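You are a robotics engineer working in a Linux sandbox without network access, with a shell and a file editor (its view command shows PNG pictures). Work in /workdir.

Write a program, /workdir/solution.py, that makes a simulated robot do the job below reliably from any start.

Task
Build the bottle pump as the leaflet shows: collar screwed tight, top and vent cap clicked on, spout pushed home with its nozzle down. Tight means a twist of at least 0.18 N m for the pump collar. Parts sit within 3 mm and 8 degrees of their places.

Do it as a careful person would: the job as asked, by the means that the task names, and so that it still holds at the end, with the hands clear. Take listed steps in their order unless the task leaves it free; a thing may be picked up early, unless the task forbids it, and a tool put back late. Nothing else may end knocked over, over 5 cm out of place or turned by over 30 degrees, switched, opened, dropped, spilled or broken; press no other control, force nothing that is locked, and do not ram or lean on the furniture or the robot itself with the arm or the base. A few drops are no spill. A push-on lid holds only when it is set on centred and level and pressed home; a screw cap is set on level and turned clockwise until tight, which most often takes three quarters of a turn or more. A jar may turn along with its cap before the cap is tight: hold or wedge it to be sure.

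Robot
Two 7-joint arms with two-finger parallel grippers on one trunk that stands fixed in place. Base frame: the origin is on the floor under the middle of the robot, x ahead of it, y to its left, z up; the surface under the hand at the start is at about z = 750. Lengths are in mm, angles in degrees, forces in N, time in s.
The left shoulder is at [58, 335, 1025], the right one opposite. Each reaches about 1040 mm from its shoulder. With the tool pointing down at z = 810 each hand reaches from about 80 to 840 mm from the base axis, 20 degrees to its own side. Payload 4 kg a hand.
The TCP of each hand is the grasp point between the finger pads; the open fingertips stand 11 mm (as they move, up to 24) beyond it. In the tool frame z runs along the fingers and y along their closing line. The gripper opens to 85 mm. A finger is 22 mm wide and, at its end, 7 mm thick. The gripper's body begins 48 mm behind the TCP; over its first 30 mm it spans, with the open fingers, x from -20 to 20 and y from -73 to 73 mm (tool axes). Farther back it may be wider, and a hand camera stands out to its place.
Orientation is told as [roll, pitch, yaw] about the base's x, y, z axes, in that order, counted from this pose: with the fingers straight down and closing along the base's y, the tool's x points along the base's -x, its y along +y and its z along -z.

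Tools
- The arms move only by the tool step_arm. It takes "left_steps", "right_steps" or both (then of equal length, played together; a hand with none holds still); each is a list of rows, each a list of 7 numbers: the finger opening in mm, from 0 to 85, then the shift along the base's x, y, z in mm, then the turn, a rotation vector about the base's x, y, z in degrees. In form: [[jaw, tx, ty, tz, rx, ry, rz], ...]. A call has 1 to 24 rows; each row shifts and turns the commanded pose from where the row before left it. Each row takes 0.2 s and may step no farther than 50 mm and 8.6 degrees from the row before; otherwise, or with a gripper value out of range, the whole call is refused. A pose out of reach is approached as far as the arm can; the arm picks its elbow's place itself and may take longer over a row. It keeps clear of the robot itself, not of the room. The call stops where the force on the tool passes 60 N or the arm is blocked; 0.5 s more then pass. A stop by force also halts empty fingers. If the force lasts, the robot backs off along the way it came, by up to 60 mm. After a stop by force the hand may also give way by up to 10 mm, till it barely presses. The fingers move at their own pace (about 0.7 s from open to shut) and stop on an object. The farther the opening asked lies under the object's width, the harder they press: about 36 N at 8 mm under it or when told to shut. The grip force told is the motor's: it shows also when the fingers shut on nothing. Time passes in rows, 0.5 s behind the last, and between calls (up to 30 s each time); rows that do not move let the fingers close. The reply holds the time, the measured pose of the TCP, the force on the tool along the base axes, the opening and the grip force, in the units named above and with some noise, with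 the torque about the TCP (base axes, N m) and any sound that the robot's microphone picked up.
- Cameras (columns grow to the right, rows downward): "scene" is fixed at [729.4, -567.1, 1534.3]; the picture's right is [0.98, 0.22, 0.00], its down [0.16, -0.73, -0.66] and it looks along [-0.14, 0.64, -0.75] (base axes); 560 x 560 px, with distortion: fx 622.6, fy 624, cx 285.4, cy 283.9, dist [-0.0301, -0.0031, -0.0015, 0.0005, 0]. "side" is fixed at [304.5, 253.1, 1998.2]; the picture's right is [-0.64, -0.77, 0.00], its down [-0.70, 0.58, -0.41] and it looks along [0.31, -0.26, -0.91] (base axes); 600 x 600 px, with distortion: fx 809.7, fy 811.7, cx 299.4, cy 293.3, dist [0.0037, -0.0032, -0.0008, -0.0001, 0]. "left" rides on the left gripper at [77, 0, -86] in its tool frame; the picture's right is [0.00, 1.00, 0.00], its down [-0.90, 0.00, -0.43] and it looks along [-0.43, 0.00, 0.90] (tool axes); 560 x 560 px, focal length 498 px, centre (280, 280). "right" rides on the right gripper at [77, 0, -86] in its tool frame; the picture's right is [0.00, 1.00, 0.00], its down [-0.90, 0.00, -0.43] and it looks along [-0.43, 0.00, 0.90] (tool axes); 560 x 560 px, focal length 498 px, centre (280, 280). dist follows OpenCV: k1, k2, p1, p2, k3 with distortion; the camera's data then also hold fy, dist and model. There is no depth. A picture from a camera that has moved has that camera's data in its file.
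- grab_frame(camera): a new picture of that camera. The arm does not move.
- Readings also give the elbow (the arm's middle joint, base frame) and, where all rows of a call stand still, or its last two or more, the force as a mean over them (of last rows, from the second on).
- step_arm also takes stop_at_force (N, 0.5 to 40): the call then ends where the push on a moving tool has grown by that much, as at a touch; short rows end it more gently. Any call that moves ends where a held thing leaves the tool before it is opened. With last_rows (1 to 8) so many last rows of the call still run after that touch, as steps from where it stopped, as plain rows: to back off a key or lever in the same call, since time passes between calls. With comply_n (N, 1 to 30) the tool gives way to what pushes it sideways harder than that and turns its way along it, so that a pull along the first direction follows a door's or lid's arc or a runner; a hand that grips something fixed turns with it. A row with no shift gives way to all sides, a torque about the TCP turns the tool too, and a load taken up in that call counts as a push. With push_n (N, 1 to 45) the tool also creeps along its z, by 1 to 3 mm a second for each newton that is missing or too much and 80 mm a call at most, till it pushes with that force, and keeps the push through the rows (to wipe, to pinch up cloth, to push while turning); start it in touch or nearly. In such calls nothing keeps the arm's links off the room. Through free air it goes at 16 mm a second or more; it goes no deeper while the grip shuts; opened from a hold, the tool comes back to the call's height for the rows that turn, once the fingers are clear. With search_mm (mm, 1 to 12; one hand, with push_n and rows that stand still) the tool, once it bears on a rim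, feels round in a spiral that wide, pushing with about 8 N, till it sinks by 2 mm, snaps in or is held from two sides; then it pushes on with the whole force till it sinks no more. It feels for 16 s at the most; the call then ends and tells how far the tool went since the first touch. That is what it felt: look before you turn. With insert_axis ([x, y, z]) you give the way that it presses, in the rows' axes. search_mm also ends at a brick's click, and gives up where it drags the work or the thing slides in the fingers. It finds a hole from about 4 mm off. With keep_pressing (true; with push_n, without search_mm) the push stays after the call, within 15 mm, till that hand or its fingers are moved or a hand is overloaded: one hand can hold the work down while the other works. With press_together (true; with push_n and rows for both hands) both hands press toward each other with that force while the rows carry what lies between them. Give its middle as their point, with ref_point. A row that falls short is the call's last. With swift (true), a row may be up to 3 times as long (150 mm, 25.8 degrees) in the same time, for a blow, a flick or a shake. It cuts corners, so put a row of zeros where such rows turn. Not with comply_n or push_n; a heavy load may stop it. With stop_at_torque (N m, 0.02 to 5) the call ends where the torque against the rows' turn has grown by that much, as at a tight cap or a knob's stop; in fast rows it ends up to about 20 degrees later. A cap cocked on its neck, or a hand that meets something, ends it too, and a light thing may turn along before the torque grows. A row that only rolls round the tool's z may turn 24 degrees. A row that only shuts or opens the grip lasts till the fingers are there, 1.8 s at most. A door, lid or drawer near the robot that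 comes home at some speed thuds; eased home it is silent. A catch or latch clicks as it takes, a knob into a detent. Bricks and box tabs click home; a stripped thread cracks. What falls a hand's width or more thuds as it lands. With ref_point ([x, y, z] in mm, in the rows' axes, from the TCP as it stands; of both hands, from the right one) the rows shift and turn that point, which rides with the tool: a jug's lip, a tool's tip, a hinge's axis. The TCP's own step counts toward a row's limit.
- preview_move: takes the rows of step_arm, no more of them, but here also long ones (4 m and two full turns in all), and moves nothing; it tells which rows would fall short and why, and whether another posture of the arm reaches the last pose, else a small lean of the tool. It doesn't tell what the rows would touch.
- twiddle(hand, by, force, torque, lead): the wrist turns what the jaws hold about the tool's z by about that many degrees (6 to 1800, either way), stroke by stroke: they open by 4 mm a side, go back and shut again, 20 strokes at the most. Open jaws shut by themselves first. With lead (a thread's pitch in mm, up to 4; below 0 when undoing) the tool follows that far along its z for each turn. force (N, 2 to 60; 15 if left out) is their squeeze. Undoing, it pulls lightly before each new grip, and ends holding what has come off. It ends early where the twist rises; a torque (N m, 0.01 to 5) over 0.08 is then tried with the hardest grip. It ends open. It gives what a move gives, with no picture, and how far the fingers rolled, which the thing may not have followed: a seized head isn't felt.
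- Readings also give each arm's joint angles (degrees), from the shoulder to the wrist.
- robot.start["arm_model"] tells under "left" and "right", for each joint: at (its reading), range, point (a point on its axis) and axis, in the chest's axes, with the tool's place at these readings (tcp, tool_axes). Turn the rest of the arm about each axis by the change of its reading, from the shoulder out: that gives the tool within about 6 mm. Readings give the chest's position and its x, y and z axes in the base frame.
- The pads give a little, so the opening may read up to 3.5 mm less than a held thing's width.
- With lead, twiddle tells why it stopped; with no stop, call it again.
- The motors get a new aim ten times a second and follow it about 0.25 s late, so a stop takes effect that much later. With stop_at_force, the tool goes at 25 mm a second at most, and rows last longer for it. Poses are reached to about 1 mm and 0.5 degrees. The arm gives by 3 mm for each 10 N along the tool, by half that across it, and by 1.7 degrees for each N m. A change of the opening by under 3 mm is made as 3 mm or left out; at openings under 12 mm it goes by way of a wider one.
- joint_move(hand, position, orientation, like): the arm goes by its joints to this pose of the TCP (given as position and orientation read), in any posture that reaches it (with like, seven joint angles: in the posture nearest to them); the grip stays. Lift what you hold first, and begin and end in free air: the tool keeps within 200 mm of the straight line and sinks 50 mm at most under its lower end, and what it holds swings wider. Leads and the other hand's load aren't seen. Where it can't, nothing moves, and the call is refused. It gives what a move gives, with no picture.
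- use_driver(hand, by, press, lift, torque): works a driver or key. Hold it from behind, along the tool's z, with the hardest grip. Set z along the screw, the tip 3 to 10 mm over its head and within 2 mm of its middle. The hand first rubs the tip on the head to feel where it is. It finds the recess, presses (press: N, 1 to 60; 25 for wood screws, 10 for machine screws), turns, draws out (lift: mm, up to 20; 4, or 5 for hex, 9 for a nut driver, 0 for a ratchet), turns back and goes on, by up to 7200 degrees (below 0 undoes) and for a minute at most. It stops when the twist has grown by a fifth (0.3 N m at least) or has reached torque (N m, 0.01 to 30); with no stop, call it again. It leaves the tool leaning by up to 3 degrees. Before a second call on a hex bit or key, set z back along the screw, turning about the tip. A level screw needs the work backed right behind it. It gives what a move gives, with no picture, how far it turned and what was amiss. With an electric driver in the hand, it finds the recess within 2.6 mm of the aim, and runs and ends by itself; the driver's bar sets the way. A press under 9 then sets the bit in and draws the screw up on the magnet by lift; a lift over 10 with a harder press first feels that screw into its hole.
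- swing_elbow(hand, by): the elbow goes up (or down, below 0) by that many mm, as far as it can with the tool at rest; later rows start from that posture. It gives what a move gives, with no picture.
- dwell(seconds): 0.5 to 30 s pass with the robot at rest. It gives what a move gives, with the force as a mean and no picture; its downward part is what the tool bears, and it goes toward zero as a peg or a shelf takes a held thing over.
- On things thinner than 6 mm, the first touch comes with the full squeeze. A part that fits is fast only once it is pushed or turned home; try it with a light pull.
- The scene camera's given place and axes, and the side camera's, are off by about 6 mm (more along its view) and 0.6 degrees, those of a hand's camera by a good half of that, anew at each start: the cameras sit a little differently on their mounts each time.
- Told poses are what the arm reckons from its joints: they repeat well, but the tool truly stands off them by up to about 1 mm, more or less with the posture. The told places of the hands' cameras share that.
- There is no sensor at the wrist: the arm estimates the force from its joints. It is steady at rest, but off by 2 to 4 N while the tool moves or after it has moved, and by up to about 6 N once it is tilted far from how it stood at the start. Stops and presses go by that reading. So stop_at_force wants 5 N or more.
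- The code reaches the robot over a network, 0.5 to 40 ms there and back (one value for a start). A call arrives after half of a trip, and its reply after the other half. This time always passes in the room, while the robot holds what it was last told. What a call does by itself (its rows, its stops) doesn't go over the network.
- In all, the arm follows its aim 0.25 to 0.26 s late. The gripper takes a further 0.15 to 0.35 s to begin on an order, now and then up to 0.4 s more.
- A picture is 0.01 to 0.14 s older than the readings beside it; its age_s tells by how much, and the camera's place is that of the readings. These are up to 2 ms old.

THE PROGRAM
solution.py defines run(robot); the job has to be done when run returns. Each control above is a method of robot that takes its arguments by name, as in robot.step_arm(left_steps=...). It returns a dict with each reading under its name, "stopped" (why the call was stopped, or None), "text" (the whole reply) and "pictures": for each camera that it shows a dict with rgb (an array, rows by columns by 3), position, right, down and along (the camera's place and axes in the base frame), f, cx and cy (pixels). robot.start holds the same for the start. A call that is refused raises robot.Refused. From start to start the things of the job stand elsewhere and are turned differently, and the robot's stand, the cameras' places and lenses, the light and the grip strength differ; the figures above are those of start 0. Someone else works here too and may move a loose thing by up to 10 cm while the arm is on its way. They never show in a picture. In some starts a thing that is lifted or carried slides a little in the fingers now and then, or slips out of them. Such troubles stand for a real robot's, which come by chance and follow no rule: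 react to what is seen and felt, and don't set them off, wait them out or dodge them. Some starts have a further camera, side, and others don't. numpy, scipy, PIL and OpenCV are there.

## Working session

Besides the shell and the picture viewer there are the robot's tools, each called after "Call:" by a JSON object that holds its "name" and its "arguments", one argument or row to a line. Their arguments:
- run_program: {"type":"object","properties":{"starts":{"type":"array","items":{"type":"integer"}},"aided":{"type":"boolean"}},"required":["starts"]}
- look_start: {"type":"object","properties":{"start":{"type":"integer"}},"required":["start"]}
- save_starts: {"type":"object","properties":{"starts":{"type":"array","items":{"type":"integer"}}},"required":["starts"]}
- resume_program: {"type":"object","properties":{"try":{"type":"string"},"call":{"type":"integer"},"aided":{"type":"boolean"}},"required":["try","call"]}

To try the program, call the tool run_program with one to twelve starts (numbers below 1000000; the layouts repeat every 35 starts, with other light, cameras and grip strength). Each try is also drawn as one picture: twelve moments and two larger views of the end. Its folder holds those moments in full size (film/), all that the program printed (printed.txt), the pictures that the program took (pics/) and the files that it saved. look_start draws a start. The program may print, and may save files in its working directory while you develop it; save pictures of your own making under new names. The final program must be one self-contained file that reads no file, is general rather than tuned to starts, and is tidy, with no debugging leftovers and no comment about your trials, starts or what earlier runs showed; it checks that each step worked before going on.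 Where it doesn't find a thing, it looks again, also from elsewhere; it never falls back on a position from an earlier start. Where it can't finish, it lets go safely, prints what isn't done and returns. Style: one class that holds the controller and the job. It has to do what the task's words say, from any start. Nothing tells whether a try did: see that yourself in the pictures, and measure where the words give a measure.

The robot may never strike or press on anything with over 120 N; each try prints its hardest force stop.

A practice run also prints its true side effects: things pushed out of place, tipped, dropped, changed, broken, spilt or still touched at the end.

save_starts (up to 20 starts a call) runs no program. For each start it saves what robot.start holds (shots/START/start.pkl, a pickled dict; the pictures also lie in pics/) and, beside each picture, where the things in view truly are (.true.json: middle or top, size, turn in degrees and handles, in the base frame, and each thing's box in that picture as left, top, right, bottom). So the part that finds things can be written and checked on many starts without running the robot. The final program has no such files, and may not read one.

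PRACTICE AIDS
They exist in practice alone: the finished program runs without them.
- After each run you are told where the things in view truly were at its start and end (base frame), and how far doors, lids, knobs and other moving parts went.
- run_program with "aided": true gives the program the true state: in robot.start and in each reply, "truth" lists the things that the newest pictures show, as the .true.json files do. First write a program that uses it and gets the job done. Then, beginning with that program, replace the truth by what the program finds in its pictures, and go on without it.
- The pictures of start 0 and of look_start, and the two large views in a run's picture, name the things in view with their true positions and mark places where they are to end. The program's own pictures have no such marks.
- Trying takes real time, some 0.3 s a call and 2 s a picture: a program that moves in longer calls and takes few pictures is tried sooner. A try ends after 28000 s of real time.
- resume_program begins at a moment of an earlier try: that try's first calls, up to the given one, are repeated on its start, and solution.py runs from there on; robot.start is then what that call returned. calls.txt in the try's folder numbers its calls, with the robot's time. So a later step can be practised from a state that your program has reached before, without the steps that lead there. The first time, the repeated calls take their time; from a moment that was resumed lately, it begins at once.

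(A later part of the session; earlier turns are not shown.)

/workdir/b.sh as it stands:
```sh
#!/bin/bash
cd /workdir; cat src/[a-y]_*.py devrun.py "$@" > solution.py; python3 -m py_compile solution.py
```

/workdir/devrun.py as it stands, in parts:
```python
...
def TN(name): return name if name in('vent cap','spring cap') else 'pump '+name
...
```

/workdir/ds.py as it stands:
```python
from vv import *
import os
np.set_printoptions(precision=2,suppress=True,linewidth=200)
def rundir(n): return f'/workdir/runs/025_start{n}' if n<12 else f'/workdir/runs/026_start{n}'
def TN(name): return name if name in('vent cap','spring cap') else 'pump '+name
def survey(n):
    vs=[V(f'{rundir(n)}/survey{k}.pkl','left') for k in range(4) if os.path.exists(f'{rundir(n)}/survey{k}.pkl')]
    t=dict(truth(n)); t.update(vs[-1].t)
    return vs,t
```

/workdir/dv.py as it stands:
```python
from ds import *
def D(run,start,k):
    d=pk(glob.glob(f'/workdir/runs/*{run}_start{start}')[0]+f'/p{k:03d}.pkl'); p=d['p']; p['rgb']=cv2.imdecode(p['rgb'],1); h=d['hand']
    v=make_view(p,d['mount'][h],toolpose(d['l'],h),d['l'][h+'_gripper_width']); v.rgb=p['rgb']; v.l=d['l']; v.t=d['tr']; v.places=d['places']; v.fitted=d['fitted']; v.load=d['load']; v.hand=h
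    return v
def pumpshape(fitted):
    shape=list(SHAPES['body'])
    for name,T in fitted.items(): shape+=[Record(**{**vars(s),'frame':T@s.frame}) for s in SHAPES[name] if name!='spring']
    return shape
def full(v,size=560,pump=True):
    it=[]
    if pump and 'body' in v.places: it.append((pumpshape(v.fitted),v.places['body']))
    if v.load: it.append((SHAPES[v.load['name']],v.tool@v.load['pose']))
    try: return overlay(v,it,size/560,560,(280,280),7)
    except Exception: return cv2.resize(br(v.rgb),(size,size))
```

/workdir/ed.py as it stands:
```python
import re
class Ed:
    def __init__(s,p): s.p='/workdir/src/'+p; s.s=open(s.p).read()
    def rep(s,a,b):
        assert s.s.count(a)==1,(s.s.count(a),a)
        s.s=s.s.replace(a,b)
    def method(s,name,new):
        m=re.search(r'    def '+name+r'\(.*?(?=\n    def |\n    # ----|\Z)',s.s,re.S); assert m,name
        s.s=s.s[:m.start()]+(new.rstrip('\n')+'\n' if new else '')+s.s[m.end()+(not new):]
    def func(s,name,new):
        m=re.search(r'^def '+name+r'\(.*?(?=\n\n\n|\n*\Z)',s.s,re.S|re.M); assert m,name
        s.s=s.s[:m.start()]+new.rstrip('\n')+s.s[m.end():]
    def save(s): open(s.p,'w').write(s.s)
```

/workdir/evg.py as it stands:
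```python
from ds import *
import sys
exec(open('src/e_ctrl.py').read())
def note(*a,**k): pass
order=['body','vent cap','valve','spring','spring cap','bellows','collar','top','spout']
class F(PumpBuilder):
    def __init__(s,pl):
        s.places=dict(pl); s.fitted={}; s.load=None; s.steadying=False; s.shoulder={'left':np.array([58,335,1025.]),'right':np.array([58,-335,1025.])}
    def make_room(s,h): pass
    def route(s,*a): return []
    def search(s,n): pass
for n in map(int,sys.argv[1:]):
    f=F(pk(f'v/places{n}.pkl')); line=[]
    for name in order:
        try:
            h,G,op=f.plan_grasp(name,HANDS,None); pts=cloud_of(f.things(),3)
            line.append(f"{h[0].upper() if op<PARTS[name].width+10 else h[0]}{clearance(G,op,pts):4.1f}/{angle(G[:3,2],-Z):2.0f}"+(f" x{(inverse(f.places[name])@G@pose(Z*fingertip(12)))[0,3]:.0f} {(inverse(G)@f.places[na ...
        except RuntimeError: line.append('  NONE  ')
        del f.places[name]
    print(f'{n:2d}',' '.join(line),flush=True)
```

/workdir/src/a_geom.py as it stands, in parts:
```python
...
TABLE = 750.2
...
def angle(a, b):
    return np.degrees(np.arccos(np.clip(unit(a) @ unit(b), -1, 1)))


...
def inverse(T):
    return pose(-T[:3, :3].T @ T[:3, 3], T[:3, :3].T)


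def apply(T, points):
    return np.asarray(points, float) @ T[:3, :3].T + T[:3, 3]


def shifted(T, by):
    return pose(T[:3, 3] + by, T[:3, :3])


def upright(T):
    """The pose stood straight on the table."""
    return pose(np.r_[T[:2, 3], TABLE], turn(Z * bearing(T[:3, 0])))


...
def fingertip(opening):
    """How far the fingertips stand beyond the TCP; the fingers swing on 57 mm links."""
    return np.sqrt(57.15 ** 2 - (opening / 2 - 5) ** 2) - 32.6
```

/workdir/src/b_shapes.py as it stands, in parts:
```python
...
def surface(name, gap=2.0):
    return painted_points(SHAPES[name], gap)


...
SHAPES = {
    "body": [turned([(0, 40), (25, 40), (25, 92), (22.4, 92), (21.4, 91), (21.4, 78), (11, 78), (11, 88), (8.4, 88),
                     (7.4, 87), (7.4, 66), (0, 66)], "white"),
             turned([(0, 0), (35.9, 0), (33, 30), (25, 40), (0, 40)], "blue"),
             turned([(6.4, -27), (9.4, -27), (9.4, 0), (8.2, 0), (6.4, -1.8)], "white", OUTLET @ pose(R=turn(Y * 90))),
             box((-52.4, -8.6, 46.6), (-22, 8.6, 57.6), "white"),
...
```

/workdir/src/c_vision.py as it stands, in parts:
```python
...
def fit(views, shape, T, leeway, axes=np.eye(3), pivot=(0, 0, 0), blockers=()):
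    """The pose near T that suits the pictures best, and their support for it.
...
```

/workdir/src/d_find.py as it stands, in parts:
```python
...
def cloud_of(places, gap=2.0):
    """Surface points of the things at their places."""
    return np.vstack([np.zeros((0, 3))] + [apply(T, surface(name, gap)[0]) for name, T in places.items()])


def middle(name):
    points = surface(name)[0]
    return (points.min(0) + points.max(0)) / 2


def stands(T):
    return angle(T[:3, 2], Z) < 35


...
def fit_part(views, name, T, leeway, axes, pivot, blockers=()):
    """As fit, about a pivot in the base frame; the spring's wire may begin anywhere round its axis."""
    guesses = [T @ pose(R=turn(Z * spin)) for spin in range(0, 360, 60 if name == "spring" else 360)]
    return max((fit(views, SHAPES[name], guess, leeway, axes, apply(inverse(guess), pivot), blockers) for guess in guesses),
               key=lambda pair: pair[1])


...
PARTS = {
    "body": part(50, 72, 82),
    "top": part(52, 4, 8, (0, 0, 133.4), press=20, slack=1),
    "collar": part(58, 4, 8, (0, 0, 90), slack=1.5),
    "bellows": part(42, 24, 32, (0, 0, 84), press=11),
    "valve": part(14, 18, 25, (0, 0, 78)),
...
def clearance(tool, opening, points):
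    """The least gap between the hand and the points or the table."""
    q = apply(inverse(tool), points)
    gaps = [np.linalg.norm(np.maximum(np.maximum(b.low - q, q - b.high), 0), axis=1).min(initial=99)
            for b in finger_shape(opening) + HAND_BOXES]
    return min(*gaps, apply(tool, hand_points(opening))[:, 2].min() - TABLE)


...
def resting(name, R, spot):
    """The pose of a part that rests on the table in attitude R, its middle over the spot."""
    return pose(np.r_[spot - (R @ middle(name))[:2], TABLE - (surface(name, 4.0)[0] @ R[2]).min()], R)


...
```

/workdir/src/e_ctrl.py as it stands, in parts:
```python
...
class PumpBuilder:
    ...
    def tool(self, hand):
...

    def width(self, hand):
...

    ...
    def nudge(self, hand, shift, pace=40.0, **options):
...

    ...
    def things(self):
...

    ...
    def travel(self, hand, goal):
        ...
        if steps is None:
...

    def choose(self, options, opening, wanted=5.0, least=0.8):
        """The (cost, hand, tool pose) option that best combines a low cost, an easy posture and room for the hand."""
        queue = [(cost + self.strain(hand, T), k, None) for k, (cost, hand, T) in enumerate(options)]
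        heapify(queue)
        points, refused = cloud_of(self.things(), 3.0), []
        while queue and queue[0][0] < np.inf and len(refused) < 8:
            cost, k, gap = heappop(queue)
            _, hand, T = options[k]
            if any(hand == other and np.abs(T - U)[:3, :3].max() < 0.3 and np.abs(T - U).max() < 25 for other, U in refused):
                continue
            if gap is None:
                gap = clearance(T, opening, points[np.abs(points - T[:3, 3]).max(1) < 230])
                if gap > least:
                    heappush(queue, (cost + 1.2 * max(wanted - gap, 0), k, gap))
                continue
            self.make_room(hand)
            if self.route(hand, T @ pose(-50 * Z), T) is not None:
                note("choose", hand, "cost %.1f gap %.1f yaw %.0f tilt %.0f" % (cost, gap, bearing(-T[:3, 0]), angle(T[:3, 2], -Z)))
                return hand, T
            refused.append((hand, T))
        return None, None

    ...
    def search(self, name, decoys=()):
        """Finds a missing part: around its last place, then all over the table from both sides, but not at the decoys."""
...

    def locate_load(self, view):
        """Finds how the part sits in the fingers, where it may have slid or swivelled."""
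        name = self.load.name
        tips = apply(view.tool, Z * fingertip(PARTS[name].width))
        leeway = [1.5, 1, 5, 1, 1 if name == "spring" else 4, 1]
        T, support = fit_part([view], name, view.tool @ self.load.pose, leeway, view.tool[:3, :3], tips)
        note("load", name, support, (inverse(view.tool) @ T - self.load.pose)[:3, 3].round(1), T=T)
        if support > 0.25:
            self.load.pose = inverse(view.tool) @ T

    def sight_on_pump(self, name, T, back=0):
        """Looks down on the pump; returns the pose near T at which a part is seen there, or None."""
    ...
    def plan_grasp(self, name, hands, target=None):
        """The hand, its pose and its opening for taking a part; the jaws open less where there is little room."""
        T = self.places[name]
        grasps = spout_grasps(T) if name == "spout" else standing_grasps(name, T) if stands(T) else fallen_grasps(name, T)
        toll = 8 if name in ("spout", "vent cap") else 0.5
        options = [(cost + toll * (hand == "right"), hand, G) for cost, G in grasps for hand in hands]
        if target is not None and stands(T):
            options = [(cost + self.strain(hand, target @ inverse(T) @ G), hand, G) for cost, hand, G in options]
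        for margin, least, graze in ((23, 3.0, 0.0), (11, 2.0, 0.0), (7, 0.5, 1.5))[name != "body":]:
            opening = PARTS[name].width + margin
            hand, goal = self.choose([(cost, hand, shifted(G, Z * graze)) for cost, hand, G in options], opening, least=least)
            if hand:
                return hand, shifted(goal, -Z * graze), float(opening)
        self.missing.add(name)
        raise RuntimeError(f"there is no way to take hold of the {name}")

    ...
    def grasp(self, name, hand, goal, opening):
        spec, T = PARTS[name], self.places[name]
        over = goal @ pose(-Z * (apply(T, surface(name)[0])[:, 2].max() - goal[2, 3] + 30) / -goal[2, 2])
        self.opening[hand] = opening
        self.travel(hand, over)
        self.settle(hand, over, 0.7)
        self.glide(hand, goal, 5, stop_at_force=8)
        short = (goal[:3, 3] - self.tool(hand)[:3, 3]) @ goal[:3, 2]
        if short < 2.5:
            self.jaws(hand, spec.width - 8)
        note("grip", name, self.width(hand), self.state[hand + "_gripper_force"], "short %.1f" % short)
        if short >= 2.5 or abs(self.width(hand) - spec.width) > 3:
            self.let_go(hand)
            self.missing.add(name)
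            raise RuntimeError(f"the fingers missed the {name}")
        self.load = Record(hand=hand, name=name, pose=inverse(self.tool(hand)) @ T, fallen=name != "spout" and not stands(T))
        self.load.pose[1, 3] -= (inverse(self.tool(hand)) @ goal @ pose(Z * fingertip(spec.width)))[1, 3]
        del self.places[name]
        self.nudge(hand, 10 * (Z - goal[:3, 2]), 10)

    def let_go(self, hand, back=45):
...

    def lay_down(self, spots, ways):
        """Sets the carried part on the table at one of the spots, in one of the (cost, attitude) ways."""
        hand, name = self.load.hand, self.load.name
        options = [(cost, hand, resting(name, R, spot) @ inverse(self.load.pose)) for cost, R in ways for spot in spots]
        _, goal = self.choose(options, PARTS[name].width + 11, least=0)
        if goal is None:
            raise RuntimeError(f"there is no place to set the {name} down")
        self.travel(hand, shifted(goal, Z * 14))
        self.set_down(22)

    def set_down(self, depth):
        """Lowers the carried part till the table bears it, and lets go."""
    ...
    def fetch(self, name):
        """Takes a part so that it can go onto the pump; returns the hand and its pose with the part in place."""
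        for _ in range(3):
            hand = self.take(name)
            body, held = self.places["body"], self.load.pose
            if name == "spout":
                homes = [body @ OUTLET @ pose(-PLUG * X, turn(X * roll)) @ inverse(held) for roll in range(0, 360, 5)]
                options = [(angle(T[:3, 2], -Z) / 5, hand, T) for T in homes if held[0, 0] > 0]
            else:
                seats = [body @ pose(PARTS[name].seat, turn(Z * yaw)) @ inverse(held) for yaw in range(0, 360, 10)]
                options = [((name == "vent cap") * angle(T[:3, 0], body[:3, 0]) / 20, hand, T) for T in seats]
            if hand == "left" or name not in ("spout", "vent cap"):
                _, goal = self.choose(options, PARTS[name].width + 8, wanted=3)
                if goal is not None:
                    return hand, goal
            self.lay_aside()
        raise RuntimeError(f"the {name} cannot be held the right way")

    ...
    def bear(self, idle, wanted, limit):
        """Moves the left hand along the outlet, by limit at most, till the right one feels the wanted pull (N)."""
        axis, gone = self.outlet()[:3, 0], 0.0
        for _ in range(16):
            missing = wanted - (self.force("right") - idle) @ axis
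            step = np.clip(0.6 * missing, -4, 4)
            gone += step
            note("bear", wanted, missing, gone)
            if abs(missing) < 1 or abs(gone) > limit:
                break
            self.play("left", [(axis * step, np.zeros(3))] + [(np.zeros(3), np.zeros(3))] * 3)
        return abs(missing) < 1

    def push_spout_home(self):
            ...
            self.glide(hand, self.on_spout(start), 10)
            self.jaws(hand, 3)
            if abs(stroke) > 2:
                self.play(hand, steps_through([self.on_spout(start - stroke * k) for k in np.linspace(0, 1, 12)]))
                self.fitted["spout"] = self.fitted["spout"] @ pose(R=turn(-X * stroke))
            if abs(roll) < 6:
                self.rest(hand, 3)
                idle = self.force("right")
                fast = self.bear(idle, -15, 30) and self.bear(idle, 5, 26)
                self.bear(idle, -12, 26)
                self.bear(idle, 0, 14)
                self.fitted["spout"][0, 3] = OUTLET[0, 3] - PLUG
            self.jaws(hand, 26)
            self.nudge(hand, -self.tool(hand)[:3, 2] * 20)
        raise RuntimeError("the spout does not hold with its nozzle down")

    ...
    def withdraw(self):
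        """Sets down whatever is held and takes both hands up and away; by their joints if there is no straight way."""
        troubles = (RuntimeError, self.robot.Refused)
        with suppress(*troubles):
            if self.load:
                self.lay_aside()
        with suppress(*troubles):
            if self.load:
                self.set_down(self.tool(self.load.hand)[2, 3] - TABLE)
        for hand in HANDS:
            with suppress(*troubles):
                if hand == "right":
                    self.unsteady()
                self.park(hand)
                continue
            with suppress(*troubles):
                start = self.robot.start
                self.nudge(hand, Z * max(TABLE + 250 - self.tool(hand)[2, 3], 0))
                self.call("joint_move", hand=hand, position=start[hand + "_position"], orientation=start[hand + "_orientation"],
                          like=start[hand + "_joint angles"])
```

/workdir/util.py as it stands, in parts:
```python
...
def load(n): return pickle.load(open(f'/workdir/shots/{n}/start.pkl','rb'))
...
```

```bash
cd /workdir && ./lg 032 5 | grep -e grip -e down -e ' load ' -e MOVED -e seat -e 'spout' -e leaflet -e laid | cut -c1-120; grep -h ' grip ' runs/03*/log.txt | sed 's/.* grip //; s/short.*//' | sort | awk '{printf "%s; ", $0}'
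```

```text
[23 p5 19s] survey spout 0.36 err [0.1 -1.8 0.1] tilt 2/0
[23 p5 19s] leaflet [3. -52.]
[38 p7 52s] grip body 49.90 33.20 short 0.1
[43 p7 59s] laid body -0.30
[95 p17 125s] grip vent cap 16.10 25.30 short -0.6
[101 p18 132s] load vent cap 0.87 [0.9 0.9 -0.9] err [-0.6 0.9 -0.1] tilt 1/0
[107 p19 142s] load vent cap 0.87 [0. -0. 0.1] err [-0.6 0.9 -0.1] tilt 1/0
[114 p19 150s] down vent cap gap -0.4 snap [1.2 -0.6 2.3] ([808.0, 826.0], 129.0)
[120 p20 154s] seat vent cap 0.89 0.63 [-0.4 0.3 0.6] 1 err [-0.4 -0. 0.8] tilt 1/0
[138 p22 177s] grip body 49.50 32.50 short -0.4
[143 p22 184s] laid body 12.50
[163 p24 201s] grip valve 14.10 34.30 short -0.3
[170 p25 209s] load valve 0.81 [1.3 0.1 -0.5] err [0.2 -0.2 0.5] tilt 1/1
[175 p25 216s] down valve gap 0.3 [0.7 -0.7 0.9] ([828.0, 860.0], 53.0)
[181 p26 220s] seat valve 0.78 0.52 [0.7 0.1 0.4] 1 err [-0.6 -0.8 0.6] tilt 1/0
[213 p32 249s] grip spring 28.80 33.20 short -0.4
[220 p33 260s] load spring 0.73 [-0.9 1.4 2.5] err [-1.7 0.1 -2.3] tilt 0/0
[227 p33 270s] down spring gap -2.7 [1.3 -1.5 1. ] ([828.0, 868.0], 44.0)
[233 p34 274s] seat spring 0.64 0.37 [-0.1 1.1 -0.7] 2 err [-2. 0.9 -0.5] tilt 2/0
[247 p36 287s] grip spring cap 30.40 32.80 short 0.0
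[254 p37 296s] load spring cap 0.90 [0.8 0.9 -1. ] err [-0.7 -0.3 0.7] tilt 1/1
[261 p37 303s] down spring cap gap 0.5 [0.3 -0.5 1.4] ([862.0, 878.0], -89.0)
[267 p38 308s] seat spring cap 0.88 0.57 [-0.1 -0.3 1. ] 0 err [-0.7 -0.4 1.2] tilt 0/0
[282 p40 323s] grip bellows 41.60 32.30 short -0.3
[289 p41 332s] load bellows 0.63 [0.1 0.6 -0.1] err [-0.8 -0.2 0.1] tilt 1/0
[296 p41 342s] down bellows gap -0.1 [0.2 -1.6 1.8] ([834.0, 892.0], 147.0)
[302 p42 346s] seat bellows 0.66 0.30 [0.5 -0.6 1.1] 0 err [-0.2 -0.4 1.2] tilt 0/0
[322 p44 368s] grip collar 57.60 32.90 short 0.5
[329 p45 377s] load collar 0.55 [0. 0.3 -0.2] err [0.7 -0.6 -0.2] tilt 1/0
[336 p45 388s] down collar gap -0.2 [0.5 -1. -0.2] ([840.0, 858.0], -179.0)
[342 p46 392s] seat collar 0.73 0.43 [0. -0.1 -0.7] 0 err [0.5 -0.5 -0.5] tilt 0/0
[452 p49 587s] seat collar 0.80 0.55 [0.6 -0. -0.4] 0 err [-1.1 -0.3 -0.2] tilt 0/0
[469 p51 606s] grip top 51.90 33.10 short -0.9
[476 p52 614s] load top 0.72 [-1.2 0.8 1.2] err [-1.2 0.6 -1.1] tilt 0/0
[481 p52 622s] down top gap -3.0 snap [0.4 -4.1 -1. ] ([884.0, 909.0], 43.0)
[487 p53 626s] seat top 0.74 0.50 [-0.4 0.4 -0.2] 0 err [-1.2 0.2 -0.6] tilt 0/0
[487 p53 626s] STEP push the spout home, nozzle down
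[492 p54 632s] inspect spout 0.53 err [-0.6 0.7 -1.5] tilt 2/0
[496 p55 634s] inspect spout 0.45 err [-0.9 0.7 -0.8] tilt 1/0
[496 p55 634s] both spout err [-0.9 0.5 -0.7] tilt 1/0
[501 p55 639s] grip spout 11.70 25.40 short -0.7
[509 p56 653s] load spout 0.71 [-0.7 -1.3 0.3] err [-1.5 -0.8 0.4] tilt 11/11
[513 p57 659s] load spout 0.70 [-0. -0. 0.] err [-1.1 -0.3 -0.1] tilt 11/11
[522 p58 667s] spout spout 0.78 [-17. -0.2 0.5] roll -11.3 err [-0.7 -0.9 -0. ] tilt 12/11
[531 p59 678s] spout spout 0.76 [-16.3 -0.4 1.2] roll -0.5 err [-1.2 -0.4 -0.3] tilt 4/3
[565 p60 720s] spout spout 0.77 [-25.1 -0.1 0.9] roll -0.3 err [-0.5 -0.6 -0.4] tilt 3/2
bellows 41.30 24.60 ; bellows 41.60 32.30 ; bellows 41.60 33.10 ; bellows 41.60 33.30 ; bellows 42.00 33.50 ; body 49.50 25.40 ; body 49.50 32.50 ; body 49.60 33.80 ; body 49.70 33.00 ; body 49.70 33.00 ; body 49.90 28.00 ; body 49.90 28.50 ; body 49.90 32.60 ; body 49.90 32.70 ; body 49.90 33.10 ; body 49.90 33.20 ; body 49.90 33.20 ; body 50.00 33.60 ; body 50.00 37.00 ; collar 57.20 29.80 ; collar 57.60 32.90 ; collar 58.00 33.20 ; collar 58.00 33.40 ; collar 58.10 25.20 ; spout 11.60 25.80 ; spout 11.70 25.40 ; spout 12.00 21.10 ; spout 12.00 31.30 ; spout 12.10 23.30 ; spring 28.40 33.80 ; spring 28.50 25.10 ; spring 28.80 33.20 ; spring 28.90 33.30 ; spring 28.90 33.60 ; spring cap 29.90 32.70 ; spring cap 29.90 33.20 ; spring cap 30.00 25.40 ; spring cap 30.40 32.80 ; spring cap 30.40 33.90 ; top 51.60 29.80 ; top 51.90 24.60 ; top 51.90 33.10 ; top 52.00 33.10 ; top 52.00 33.20 ; valve 13.70 22.50 ; valve 14.00 23.50 ; valve 14.00 23.60 ; valve 14.00 30.90 ; valve 14.10 34.30 ; vent cap 15.60 22.30 ; vent cap 15.60 22.40 ; vent cap 15.60 25.40 ; vent cap 15.90 30.00 ; vent cap 16.00 22.40 ; vent cap 16.00 22.40 ; vent cap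 16.00 22.70 ; vent cap 16.00 30.00 ; vent cap 16.10 25.30 ; vent cap 18.90 41.70 ; vent cap 19.20 41.80 ; 
```

```bash
cd /workdir && ./lg 032 5 'turn the body' 'put the valve' | cut -c1-140; cat > bench2.py <<'EOF'
from dv import *
import re,sys,time
cv2.setNumThreads(1)
def loads(pats,key='load'):
    for pat in pats:
      for d in sorted(glob.glob(f'/workdir/runs/{pat}')):
        run,st=re.search(r'(\d+)_start(\d+)',d).groups(); seen={}
        for l in open(d+'/log.txt'):
            m=re.match(r'\[\d+ p(\d+) \d+s\] '+key+r' (.*?) [\d.]+ \[',l)
            if m and seen.setdefault(m[2],0)<1: seen[m[2]]+=1; yield run,int(st),int(m[1]),m[2]
if __name__=='__main__':
  rows=[]
  for run,st,k,name in loads(sys.argv[1:]):
    v=D(run,st,k); held=v.load['pose']; c=np.array(v.t[TN(name)]['centre']); s=f'{name:10s} {run}/{st} '
    B,_=fit([v],pumpshape(v.fitted),v.places['body'],[4,4,0,0,0,4],blockers=[(SHAPES[name],v.tool@held)])
    eb=(apply(B,middle('body'))-v.t['pump body']['centre'])*[1,1,0]
    e=lambda T: ' '.join('%4.1f'%x for x in v.tool[:3,:3].T@(apply(T,middle(name))-c-eb))
    s+='prior %s |'%e(v.tool@held)
    tips=apply(v.tool,Z*fingertip(PARTS[name].width))
    for dz in (0,-4):
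      for lz in (0.4,5):
        T,su=fit_part([v],name,v.tool@shifted(held,Z*dz),[1.5,1,lz,1,1 if name=='spring' else 4,1],v.tool[:3,:3],tips); s+=' %s t%.0f %.2f |'%(e(T),angle(T[:3,2],Z),su)
    rows.append(s)
  print('\n'.join(rows))
EOF
(./py bench2.py '030*' '031_start2' > v/a.txt & ./py bench2.py '032_start[45]' > v/b.txt; wait); sort v/a.txt v/b.txt
```

```text
[124 p20 161s] STEP turn the body round
[125 p20 161s] choose left cost 1.6 gap 11.5 yaw -135 tilt 0
[129 p21 166s] inspect body 0.33 err [-1.3 0.2 0.1] tilt 0/0
[133 p22 169s] inspect body 0.29 err [-1.3 0.2 0.3] tilt 0/0
[133 p22 169s] flat body 0.75 0.74 beyond 139 err [-1.3 0.2 0.2] tilt 0/0
[133 p22 169s] both body err [-1.3 0.2 0.2] tilt 0/0
[134 p22 169s] choose left cost 1.6 gap 11.5 yaw -135 tilt 0
[138 p22 177s] grip body 49.50 32.50 short -0.4
[140 p22 178s] choose left cost 0.9 gap 74.2 yaw 45 tilt 0
[143 p22 184s] laid body 12.50
[145 p22 186s] STEP put the valve in
bellows    030/1 prior  0.3  1.0  0.1 | -0.4  0.5  0.6 t0 0.51 | -0.7  0.6  1.1 t0 0.52 |  2.1  0.2 -3.2 t4 0.46 | -0.7  0.6  1.1 t0 0.52 |
bellows    030/2 prior -0.2  0.5  0.6 | -0.9 -0.2  1.1 t0 0.52 | -1.1 -0.2  1.4 t0 0.52 |  1.7 -0.1 -3.2 t4 0.46 | -1.1 -0.2  1.4 t0 0.52 |
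bellows    031/2 prior  0.7  0.2  0.2 | -0.2 -0.3  0.7 t1 0.51 | -0.3 -0.3  0.8 t1 0.51 |  1.8 -0.0 -3.0 t4 0.45 | -0.3 -0.4  0.8 t1 0.51 |
bellows    032/4 prior  0.0 -0.1 -0.5 |  0.6  0.6 -1.1 t1 0.57 |  1.9  0.6 -2.5 t3 0.50 |  2.1  0.5 -2.8 t3 0.48 |  1.9  0.6 -2.5 t3 0.50 |
bellows    032/5 prior -0.1  0.6 -0.1 |  0.2  1.1 -0.1 t1 0.63 |  0.2  1.1 -0.1 t1 0.63 |  2.0  1.0 -2.6 t3 0.48 |  0.2  1.1 -0.1 t1 0.62 |
collar     030/1 prior -0.1 -0.2  0.2 | -0.1  0.0 -0.7 t1 0.54 | -0.0  0.0 -0.7 t1 0.54 |  0.1  0.0 -1.0 t1 0.53 | -0.0  0.0 -0.7 t1 0.54 |
collar     030/2 prior -1.4 -0.3 -0.5 | -1.2 -0.5 -0.6 t0 0.56 | -1.2 -0.5 -0.6 t0 0.56 | -0.9 -0.5 -1.1 t0 0.53 | -1.2 -0.5 -0.7 t0 0.56 |
collar     031/2 prior -0.3  0.7 -0.1 | -0.0  0.5 -0.2 t1 0.55 |  0.0  0.5 -0.3 t1 0.55 |  0.3  0.5 -0.8 t0 0.52 |  0.0  0.5 -0.3 t1 0.55 |
collar     032/4 prior -0.1  1.1 -0.1 | -0.0  0.5 -0.7 t0 0.58 |  0.0  0.5 -0.7 t0 0.58 |  0.1  0.5 -1.0 t1 0.57 |  0.0  0.5 -0.7 t0 0.58 |
collar     032/5 prior -0.8  0.1  0.3 | -0.9  0.5  0.2 t1 0.55 | -0.8  0.5  0.1 t1 0.55 | -0.2  0.6 -0.9 t1 0.48 | -0.8  0.5  0.1 t1 0.55 |
spout      030/1 prior -0.6 -0.4 -0.4 | -0.9  0.1 -0.4 t0 0.76 | -0.9  0.1 -0.5 t0 0.76 | -1.7  0.1 -4.8 t2 0.64 | -0.9  0.1 -0.5 t0 0.76 |
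spout      031/2 prior -2.0 -0.3 -2.1 | -1.0  0.3 -1.8 t83 0.64 | -0.9  0.3 -1.9 t83 0.65 |  1.4  0.2 -5.1 t84 0.65 | -0.9  0.3 -1.9 t83 0.65 |
spout      032/4 prior  0.9  0.5 -0.5 | -0.7  0.5 -0.5 t80 0.60 | -0.8  0.5 -0.5 t81 0.61 | -0.5  0.3 -4.4 t80 0.53 | -0.8  0.5 -0.5 t81 0.60 |
spout      032/5 prior -0.6  0.5  0.0 | -1.2 -0.4 -0.3 t11 0.71 | -1.1 -0.4 -0.4 t11 0.71 | -2.1 -0.9 -3.9 t9 0.51 | -1.1 -0.4 -0.4 t11 0.71 |
spring     030/1 prior  0.1  0.1  0.3 |  0.2 -0.3  1.3 t1 0.70 | -1.2 -0.4  3.2 t1 0.75 |  2.3 -0.4 -3.5 t2 0.65 | -1.2 -0.4  3.2 t1 0.76 |
spring     030/2 prior  0.8  0.4  0.3 | -0.1 -0.2  0.5 t2 0.67 | -1.1 -0.2  2.4 t1 0.67 |  1.7 -0.4 -3.4 t2 0.62 | -0.3 -0.2  0.8 t2 0.66 |
spring     031/2 prior  0.3  0.5  0.6 |  0.4 -0.0  0.8 t2 0.65 | -0.1 -0.1  1.4 t2 0.64 |  2.5  0.2 -2.8 t2 0.61 |  0.1 -0.0  0.9 t1 0.65 |
spring     032/4 prior -0.6 -0.2  0.1 | -0.8  0.6  0.8 t0 0.65 | -1.2  0.6  1.4 t0 0.66 |  1.5  0.4 -3.9 t2 0.55 | -1.2  0.6  1.4 t0 0.66 |
spring     032/5 prior  0.1 -1.1 -0.4 |  0.2  0.2  0.1 t1 0.70 | -0.9  0.2  2.2 t0 0.73 |  2.4  0.1 -3.8 t1 0.67 | -0.9  0.2  2.2 t0 0.73 |
spring cap 030/1 prior  0.4  0.6  0.5 |  0.3 -0.2 -0.1 t1 0.88 |  0.8 -0.3 -0.7 t1 0.90 |  2.0 -0.3 -2.2 t2 0.77 |  0.8 -0.3 -0.7 t1 0.90 |
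spring cap 030/2 prior  1.0  1.1 -0.5 |  0.9  0.5 -0.6 t0 0.91 |  1.0  0.5 -0.8 t0 0.91 |  3.1  0.4 -3.4 t2 0.64 |  1.0  0.5 -0.8 t0 0.91 |
spring cap 031/2 prior  0.8  1.0  0.4 |  1.2  0.3  0.0 t1 0.89 |  1.5  0.3 -0.3 t1 0.90 |  3.1  0.2 -2.3 t3 0.70 |  1.5  0.3 -0.3 t1 0.90 |
spring cap 032/4 prior -0.7 -0.4 -0.5 | -0.1  0.4 -1.1 t0 0.80 |  0.2  0.3 -1.4 t1 0.81 |  1.8  0.6 -3.6 t5 0.65 |  0.2  0.3 -1.4 t1 0.81 |
spring cap 032/5 prior  0.0  0.1  0.3 |  0.4  0.8 -0.3 t1 0.89 |  0.8  0.8 -0.7 t1 0.90 |  1.7  0.8 -2.0 t2 0.78 |  0.8  0.8 -0.8 t1 0.89 |
top        030/1 prior -0.2  1.4 -0.0 | -0.9  1.1  1.1 t1 0.73 | -1.3  1.0  1.5 t0 0.74 |  0.5  0.9 -2.6 t2 0.55 | -1.3  1.1  1.5 t0 0.74 |
top        030/2 prior -0.6  0.2 -0.1 | -1.3 -0.1  1.0 t0 0.66 | -1.6 -0.2  1.3 t0 0.65 |  0.1 -0.1 -2.5 t2 0.45 | -1.5 -0.1  1.3 t0 0.65 |
top        031/2 prior -1.3 -0.2  1.1 | -1.9 -0.2  1.5 t1 0.65 | -1.9 -0.2  1.6 t1 0.65 | -0.9 -0.2 -1.2 t2 0.44 | -1.9 -0.2  1.5 t1 0.65 |
top        032/4 prior  0.7  0.3 -0.0 | -0.2 -0.1  1.2 t2 0.69 | -0.3 -0.1  1.7 t0 0.68 |  2.1 -0.5 -4.1 t4 0.42 | -0.3 -0.1  1.7 t0 0.68 |
top        032/5 prior  1.2 -0.7 -0.2 |  0.1 -0.1  0.8 t0 0.70 | -0.1  0.0  1.1 t0 0.72 |  4.9 -0.0 -2.4 t17 0.33 | -0.1  0.0  1.1 t0 0.72 |
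valve      030/1 prior -0.4  1.9  0.2 | -0.2  1.2  0.2 t1 0.82 | -0.1  1.2  0.1 t1 0.82 |  2.0  1.2 -3.3 t1 0.74 | -0.1  1.2  0.1 t1 0.82 |
valve      030/2 prior  0.6  0.1  0.4 |  0.2 -0.3  0.5 t1 0.76 | -0.0 -0.3  0.9 t1 0.76 |  2.3 -0.5 -3.0 t2 0.67 |  0.0 -0.4  0.8 t1 0.76 |
valve      031/2 prior  0.5  0.5 -0.2 |  0.5 -0.0 -0.1 t0 0.77 |  0.5 -0.0 -0.2 t0 0.77 |  2.6  0.1 -3.7 t1 0.71 |  0.5 -0.0 -0.2 t0 0.77 |
valve      032/4 prior -0.1 -0.9  0.1 |  0.1 -0.3  0.3 t1 0.76 |  0.0 -0.3  0.3 t1 0.76 |  2.3 -0.2 -3.1 t2 0.67 |  0.1 -0.3  0.3 t1 0.76 |
valve      032/5 prior -0.2 -0.4 -0.0 |  0.6 -0.2  0.0 t1 0.80 |  1.0 -0.2 -0.5 t1 0.81 |  2.6 -0.2 -3.3 t1 0.77 |  1.0 -0.2 -0.6 t1 0.81 |
vent cap   030/1 prior -0.3  0.7  0.0 | -0.8 -0.2 -0.1 t2 0.83 | -0.6 -0.2 -0.4 t2 0.83 |  1.5 -0.1 -3.5 t2 0.65 | -0.5 -0.2 -0.4 t2 0.82 |
vent cap   030/2 prior -0.7 -0.1  0.0 | -1.0 -0.3  0.1 t1 0.83 | -1.2 -0.3  0.3 t1 0.84 |  1.1 -0.4 -3.3 t2 0.59 | -1.1 -0.3  0.3 t1 0.84 |
vent cap   031/2 prior  0.5 -0.3 -0.3 | -0.5 -0.6 -0.2 t1 0.82 | -0.6 -0.6  0.0 t1 0.81 |  1.7 -0.7 -3.6 t2 0.58 | -0.6 -0.6 -0.0 t1 0.81 |
vent cap   032/4 prior -0.6 -0.7 -0.1 | -0.5 -0.5 -0.1 t1 0.69 | -0.4 -0.5 -0.2 t1 0.69 |  1.7 -0.7 -3.3 t2 0.64 | -0.4 -0.5 -0.2 t1 0.69 |
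vent cap   032/5 prior -2.0 -1.2  1.2 | -1.5 -0.3  1.1 t0 0.86 | -0.9 -0.3  0.2 t1 0.87 |  0.4 -0.3 -2.0 t2 0.76 | -0.9 -0.3  0.2 t1 0.87 |
```

```bash
cd /workdir && cat > e.py <<'EOF'
from ed import *
e=Ed('e_ctrl.py')
e.rep('''    def choose(self, options, opening, wanted=5.0, least=0.8):
        """The (cost, hand, tool pose) option that best combines a low cost, an easy posture and room for the hand."""
''','''    def choose(self, name, options, margin, wanted=5.0, least=0.8):
        """The (cost, hand, tool pose) option that best combines a low cost, an easy posture and room for the hand.

        The hand needs room both shut on the part and opened by the margin.
        """
''')
e.rep('''        points, refused = cloud_of(self.things(), 3.0), []
''','''        others = {key: T for key, T in self.things().items() if key != name}
        clouds = ((PARTS[name].width + margin, cloud_of(self.things(), 3.0)), (PARTS[name].width, cloud_of(others, 3.0)))
        refused = []
''')
e.rep('''gap = clearance(T, opening, points[np.abs(points - T[:3, 3]).max(1) < 230])''','''gap = min(clearance(T, opening, points[np.abs(points - T[:3, 3]).max(1) < 230]) for opening, points in clouds)''')
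e.rep('''            opening = PARTS[name].width + margin
            hand, goal = self.choose([(cost, hand, shifted(G, Z * graze)) for cost, hand, G in options], opening, least=least)
            if hand:
                return hand, shifted(goal, -Z * graze), float(opening)
''','''            hand, goal = self.choose(name, [(cost, hand, shifted(G, Z * graze)) for cost, hand, G in options], margin, least=least)
            if hand:
                return hand, shifted(goal, -Z * graze), float(PARTS[name].width + margin)
''')
e.rep("_, goal = self.choose(options, PARTS[name].width + 8, wanted=3)","_, goal = self.choose(name, options, 8, wanted=3)")
e.rep("if short >= 2.5 or abs(self.width(hand) - spec.width) > 3:","if short >= 2.5 or not -3.5 < self.width(hand) - spec.width < 1.6:")
e.method('lay_down','''    def lay_down(self, spots, ways):
        """Sets the carried part on the table at one of the spots, in one of the (cost, attitude) ways."""
        hand, name = self.load.hand, self.load.name
        options = [(cost + 3 * drop, hand, shifted(resting(name, R, spot), Z * drop) @ inverse(self.load.pose))
                   for (cost, R), spot, drop in product(ways, spots, (0, 3, 8))]
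        _, goal = self.choose(name, options, 11, least=0)
        if goal is None:
            raise RuntimeError(f"there is no place to set the {name} down")
        self.travel(hand, shifted(goal, Z * 10))
        self.set_down()
''')
e.method('set_down','''    def set_down(self):
        """Lowers the carried part till the table bears it, and lets go."""
        hand, name = self.load.hand, self.load.name
        for _ in range(2):
            gap = apply(self.tool(hand) @ self.load.pose, surface(name)[0])[:, 2].min() - TABLE
            if gap > 2:
                self.nudge(hand, -Z * (gap + 8), 3, stop_at_force=7)
        T = self.tool(hand) @ self.load.pose
        note("laid", name, (apply(T, surface(name)[0])[:, 2].min() - TABLE).round(1), truth=name)
        self.places[name] = upright(T) if name == "body" and stands(T) else resting(name, T[:3, :3], apply(T, middle(name))[:2])
        self.let_go(hand)
''')
e.rep("self.set_down(self.tool(self.load.hand)[2, 3] - TABLE)","self.set_down()")
e.rep('''fast = self.bear(idle, -15, 30) and self.bear(idle, 5, 26)
                self.bear(idle, -12, 26)
                self.bear(idle, 0, 14)''','''fast = all(self.bear(idle, pull, limit) for pull, limit in ((-15, 40), (0, 30), (5, 12)))
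                self.bear(idle, -12, 35)
                self.bear(idle, 0, 25)''')
e.rep("step = np.clip(0.6 * missing, -4, 4)","step = np.clip(0.7 * missing, -5, 5)")
e.method('locate_load','''    def locate_load(self, view):
        """Finds how the part sits in the fingers, where it may have swivelled or slid."""
        name, before = self.load.name, view.tool @ self.load.pose
        tips, tilt = apply(view.tool, Z * fingertip(PARTS[name].width)), 1 if name == "spring" else 4
        (T, support), slid = (fit_part([view], name, before, [1.5, 1, slide, 1, tilt, 1], view.tool[:3, :3], tips) for slide in (0.4, 5))
        if abs((slid[0] - before)[:3, 3] @ view.tool[:3, 2]) > (3.5 if name == "spring" else 2) and slid[1] > support + 0.01:
            T, support = slid
        note("load", name, support, (inverse(view.tool) @ T - self.load.pose)[:3, 3].round(1), T=T)
        if support > 0.25:
            self.load.pose = inverse(view.tool) @ T
''')
e.save()
EOF
python3 e.py && ./b.sh && sed -i 's/s.load=None; s.steadying=False/s.load=None; s.missing=set(); s.steadying=False/' evg.py && (./py evg.py 0 1 2 3 4 5 6 7 8 9 10 11 > v/a.txt 2>&1 &  ./py evg.py 12 13 14 15 16 17 18 19 20 21 22 23 > v/b.txt 2>&1; wait); cat v/a.txt v/b.txt
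```

```text
 0 r10.8/ 0 l 5.5/ 4 l 5.5/ 0 l 5.5/ 8 l 4.0/16 l 5.5/ 0 r 5.5/ 2 r 5.5/ 2 l 5.6/ 8 x58 1 r92
 1 l11.5/ 0 l 4.9/ 2 l 5.5/ 0 l 5.5/ 1 l 5.0/ 1 l 5.5/ 0 l 5.5/ 7 l 5.5/ 1 l 5.6/ 1 x58 1 r2
 2 l10.5/ 0 l 5.5/ 1 l 5.5/ 1 l 5.5/12 l 4.0/ 0 l 5.5/ 0 r 5.5/ 0 r 5.5/ 2 L 0.8/ 9 x11 -1 r91
 3 l11.5/ 0 l 5.4/24 l 5.5/ 2 l 5.5/ 2 l 4.7/ 9 r 5.5/ 0 l 5.5/ 5 l 5.5/ 1 l 5.0/ 8 x50 -1 r62
 4 l11.5/ 0 l 5.1/ 9 l 5.5/ 1 l 5.5/ 1 l 5.1/ 8 l 5.5/16 r 5.5/ 9 r 5.5/ 0 l 5.5/ 8 x58 1 r61
 5 l11.5/ 0 l 5.5/ 9 l 5.5/ 1 l 5.5/16 l 5.2/ 0 l 5.5/ 9 r 5.5/ 2 r 5.5/ 1 l 4.6/ 8 x58 1 r2
 6 l11.5/ 0 l 5.5/ 1 l 5.5/ 4 l 5.5/ 0 l 5.2/ 0 l 5.6/ 0 r 5.5/ 4 l 5.5/ 6 l 5.6/ 2 x58 1 r116
 7 l11.3/ 0 l 5.5/ 1 l 5.5/ 1 l 5.6/ 1 l 5.5/ 0 l 5.5/ 0 l 5.5/ 0 l 5.5/ 1 l 2.4/ 9 x77 1 r93
 8 l11.5/ 0 l 5.5/ 1 l 5.5/ 0 l 5.6/ 2 l 5.4/19 l 5.5/ 0 l 5.5/17 l 5.5/ 1 l 5.6/ 9 x58 1 r57
 9 l11.5/ 0 l 5.5/ 0 l 5.5/ 0 r 5.5/ 1 l 4.8/16 l 5.5/ 9 r 5.5/ 2 r 5.5/ 1 l 5.2/ 8 x58 1 r4
10 l10.5/ 0 l 2.9/ 1 l 5.5/ 1 l 5.5/14 l 4.5/ 2 r 5.5/ 1 l 5.5/ 1 r 5.5/ 9 l 5.6/ 2 x58 1 r94
11 l11.5/ 1 l 5.2/ 8 l 5.5/ 1 l 5.5/ 1 l 5.5/16 l 5.5/ 9 r 5.5/ 1 r 5.5/ 1 l 5.6/ 3 x50 1 r4
12 l10.5/ 0 l 5.5/ 1 l 5.5/ 1 l 5.5/ 1 l 5.1/ 1 l 5.5/ 0 r 5.5/ 0 r 5.5/ 1 l 3.9/ 9 x11 -1 r93
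13 l11.5/ 0 l 2.8/ 1 l 5.5/ 1 l 5.5/15 l 5.0/ 1 r 5.5/ 1 r 5.5/ 0 l 5.5/ 1 l 5.0/ 3 x68 -1 r94
14 l11.5/ 0 l 3.2/ 1 l 5.5/ 1 l 5.6/ 2 l 5.4/ 7 l 5.5/ 0 r 5.5/ 1 l 3.9/ 1 L 0.3/ 8 x11 -1 r94
15 l10.5/ 0 l 5.5/ 1 l 5.5/ 0 l 5.6/ 3 l 4.7/ 1 l 5.5/ 1 l 5.5/ 1 l 4.5/ 0 l 3.0/ 9 x58 1 r96
16 r11.5/ 0 l 5.5/ 2 l 5.5/ 1 r 5.5/18 l 5.1/ 0 r 5.5/ 0 r 5.5/ 1 r 5.5/ 0 l 5.6/ 3 x50 1 r5
17 l11.5/ 0 l 5.5/ 8 l 5.5/ 1 l 5.6/ 1 l 5.0/ 9 l 5.5/11 l 5.2/ 1 l 5.5/ 1 l 5.6/ 2 x58 1 r2
18 l10.8/ 0 l 5.5/ 1 l 5.5/ 0 l 5.5/ 2 l 5.1/ 1 l 5.5/ 8 l 5.5/ 7 l 5.5/ 0 l 4.1/ 4 x77 1 r61
19 l11.5/ 0 l 5.5/ 1 l 5.5/ 0 r 5.5/ 2 l 5.1/ 1 l 5.5/ 0 l 5.5/ 1 l 5.5/ 1 l 5.6/ 2 x68 1 r61
20 l11.5/ 0 l 5.5/ 0 l 5.5/ 1 l 5.5/ 5 l 4.2/ 1 l 5.5/ 8 r 5.5/ 1 l 5.5/ 1 l 5.6/ 2 x58 1 r3
21 l11.5/ 0 l 5.5/ 7 l 5.5/ 1 l 5.6/ 1 l 4.8/ 1 l 5.5/ 0 l 5.5/ 1 l 3.7/ 1 l 4.0/ 8 x58 1 r95
22 l11.5/ 0 l 2.9/ 7 l 5.5/ 0 l 5.5/ 6 l 4.9/ 0 l 5.5/ 0 l 5.5/ 0 l 5.5/ 1 l 5.6/ 3 x58 1 r95
23 r11.5/ 0 l 2.6/ 2 l 5.5/ 0 l 5.5/ 8 l 4.8/16 l 5.5/ 8 r 5.5/ 1 r 5.5/ 2 l 5.6/ 3 x58 1 r93
```

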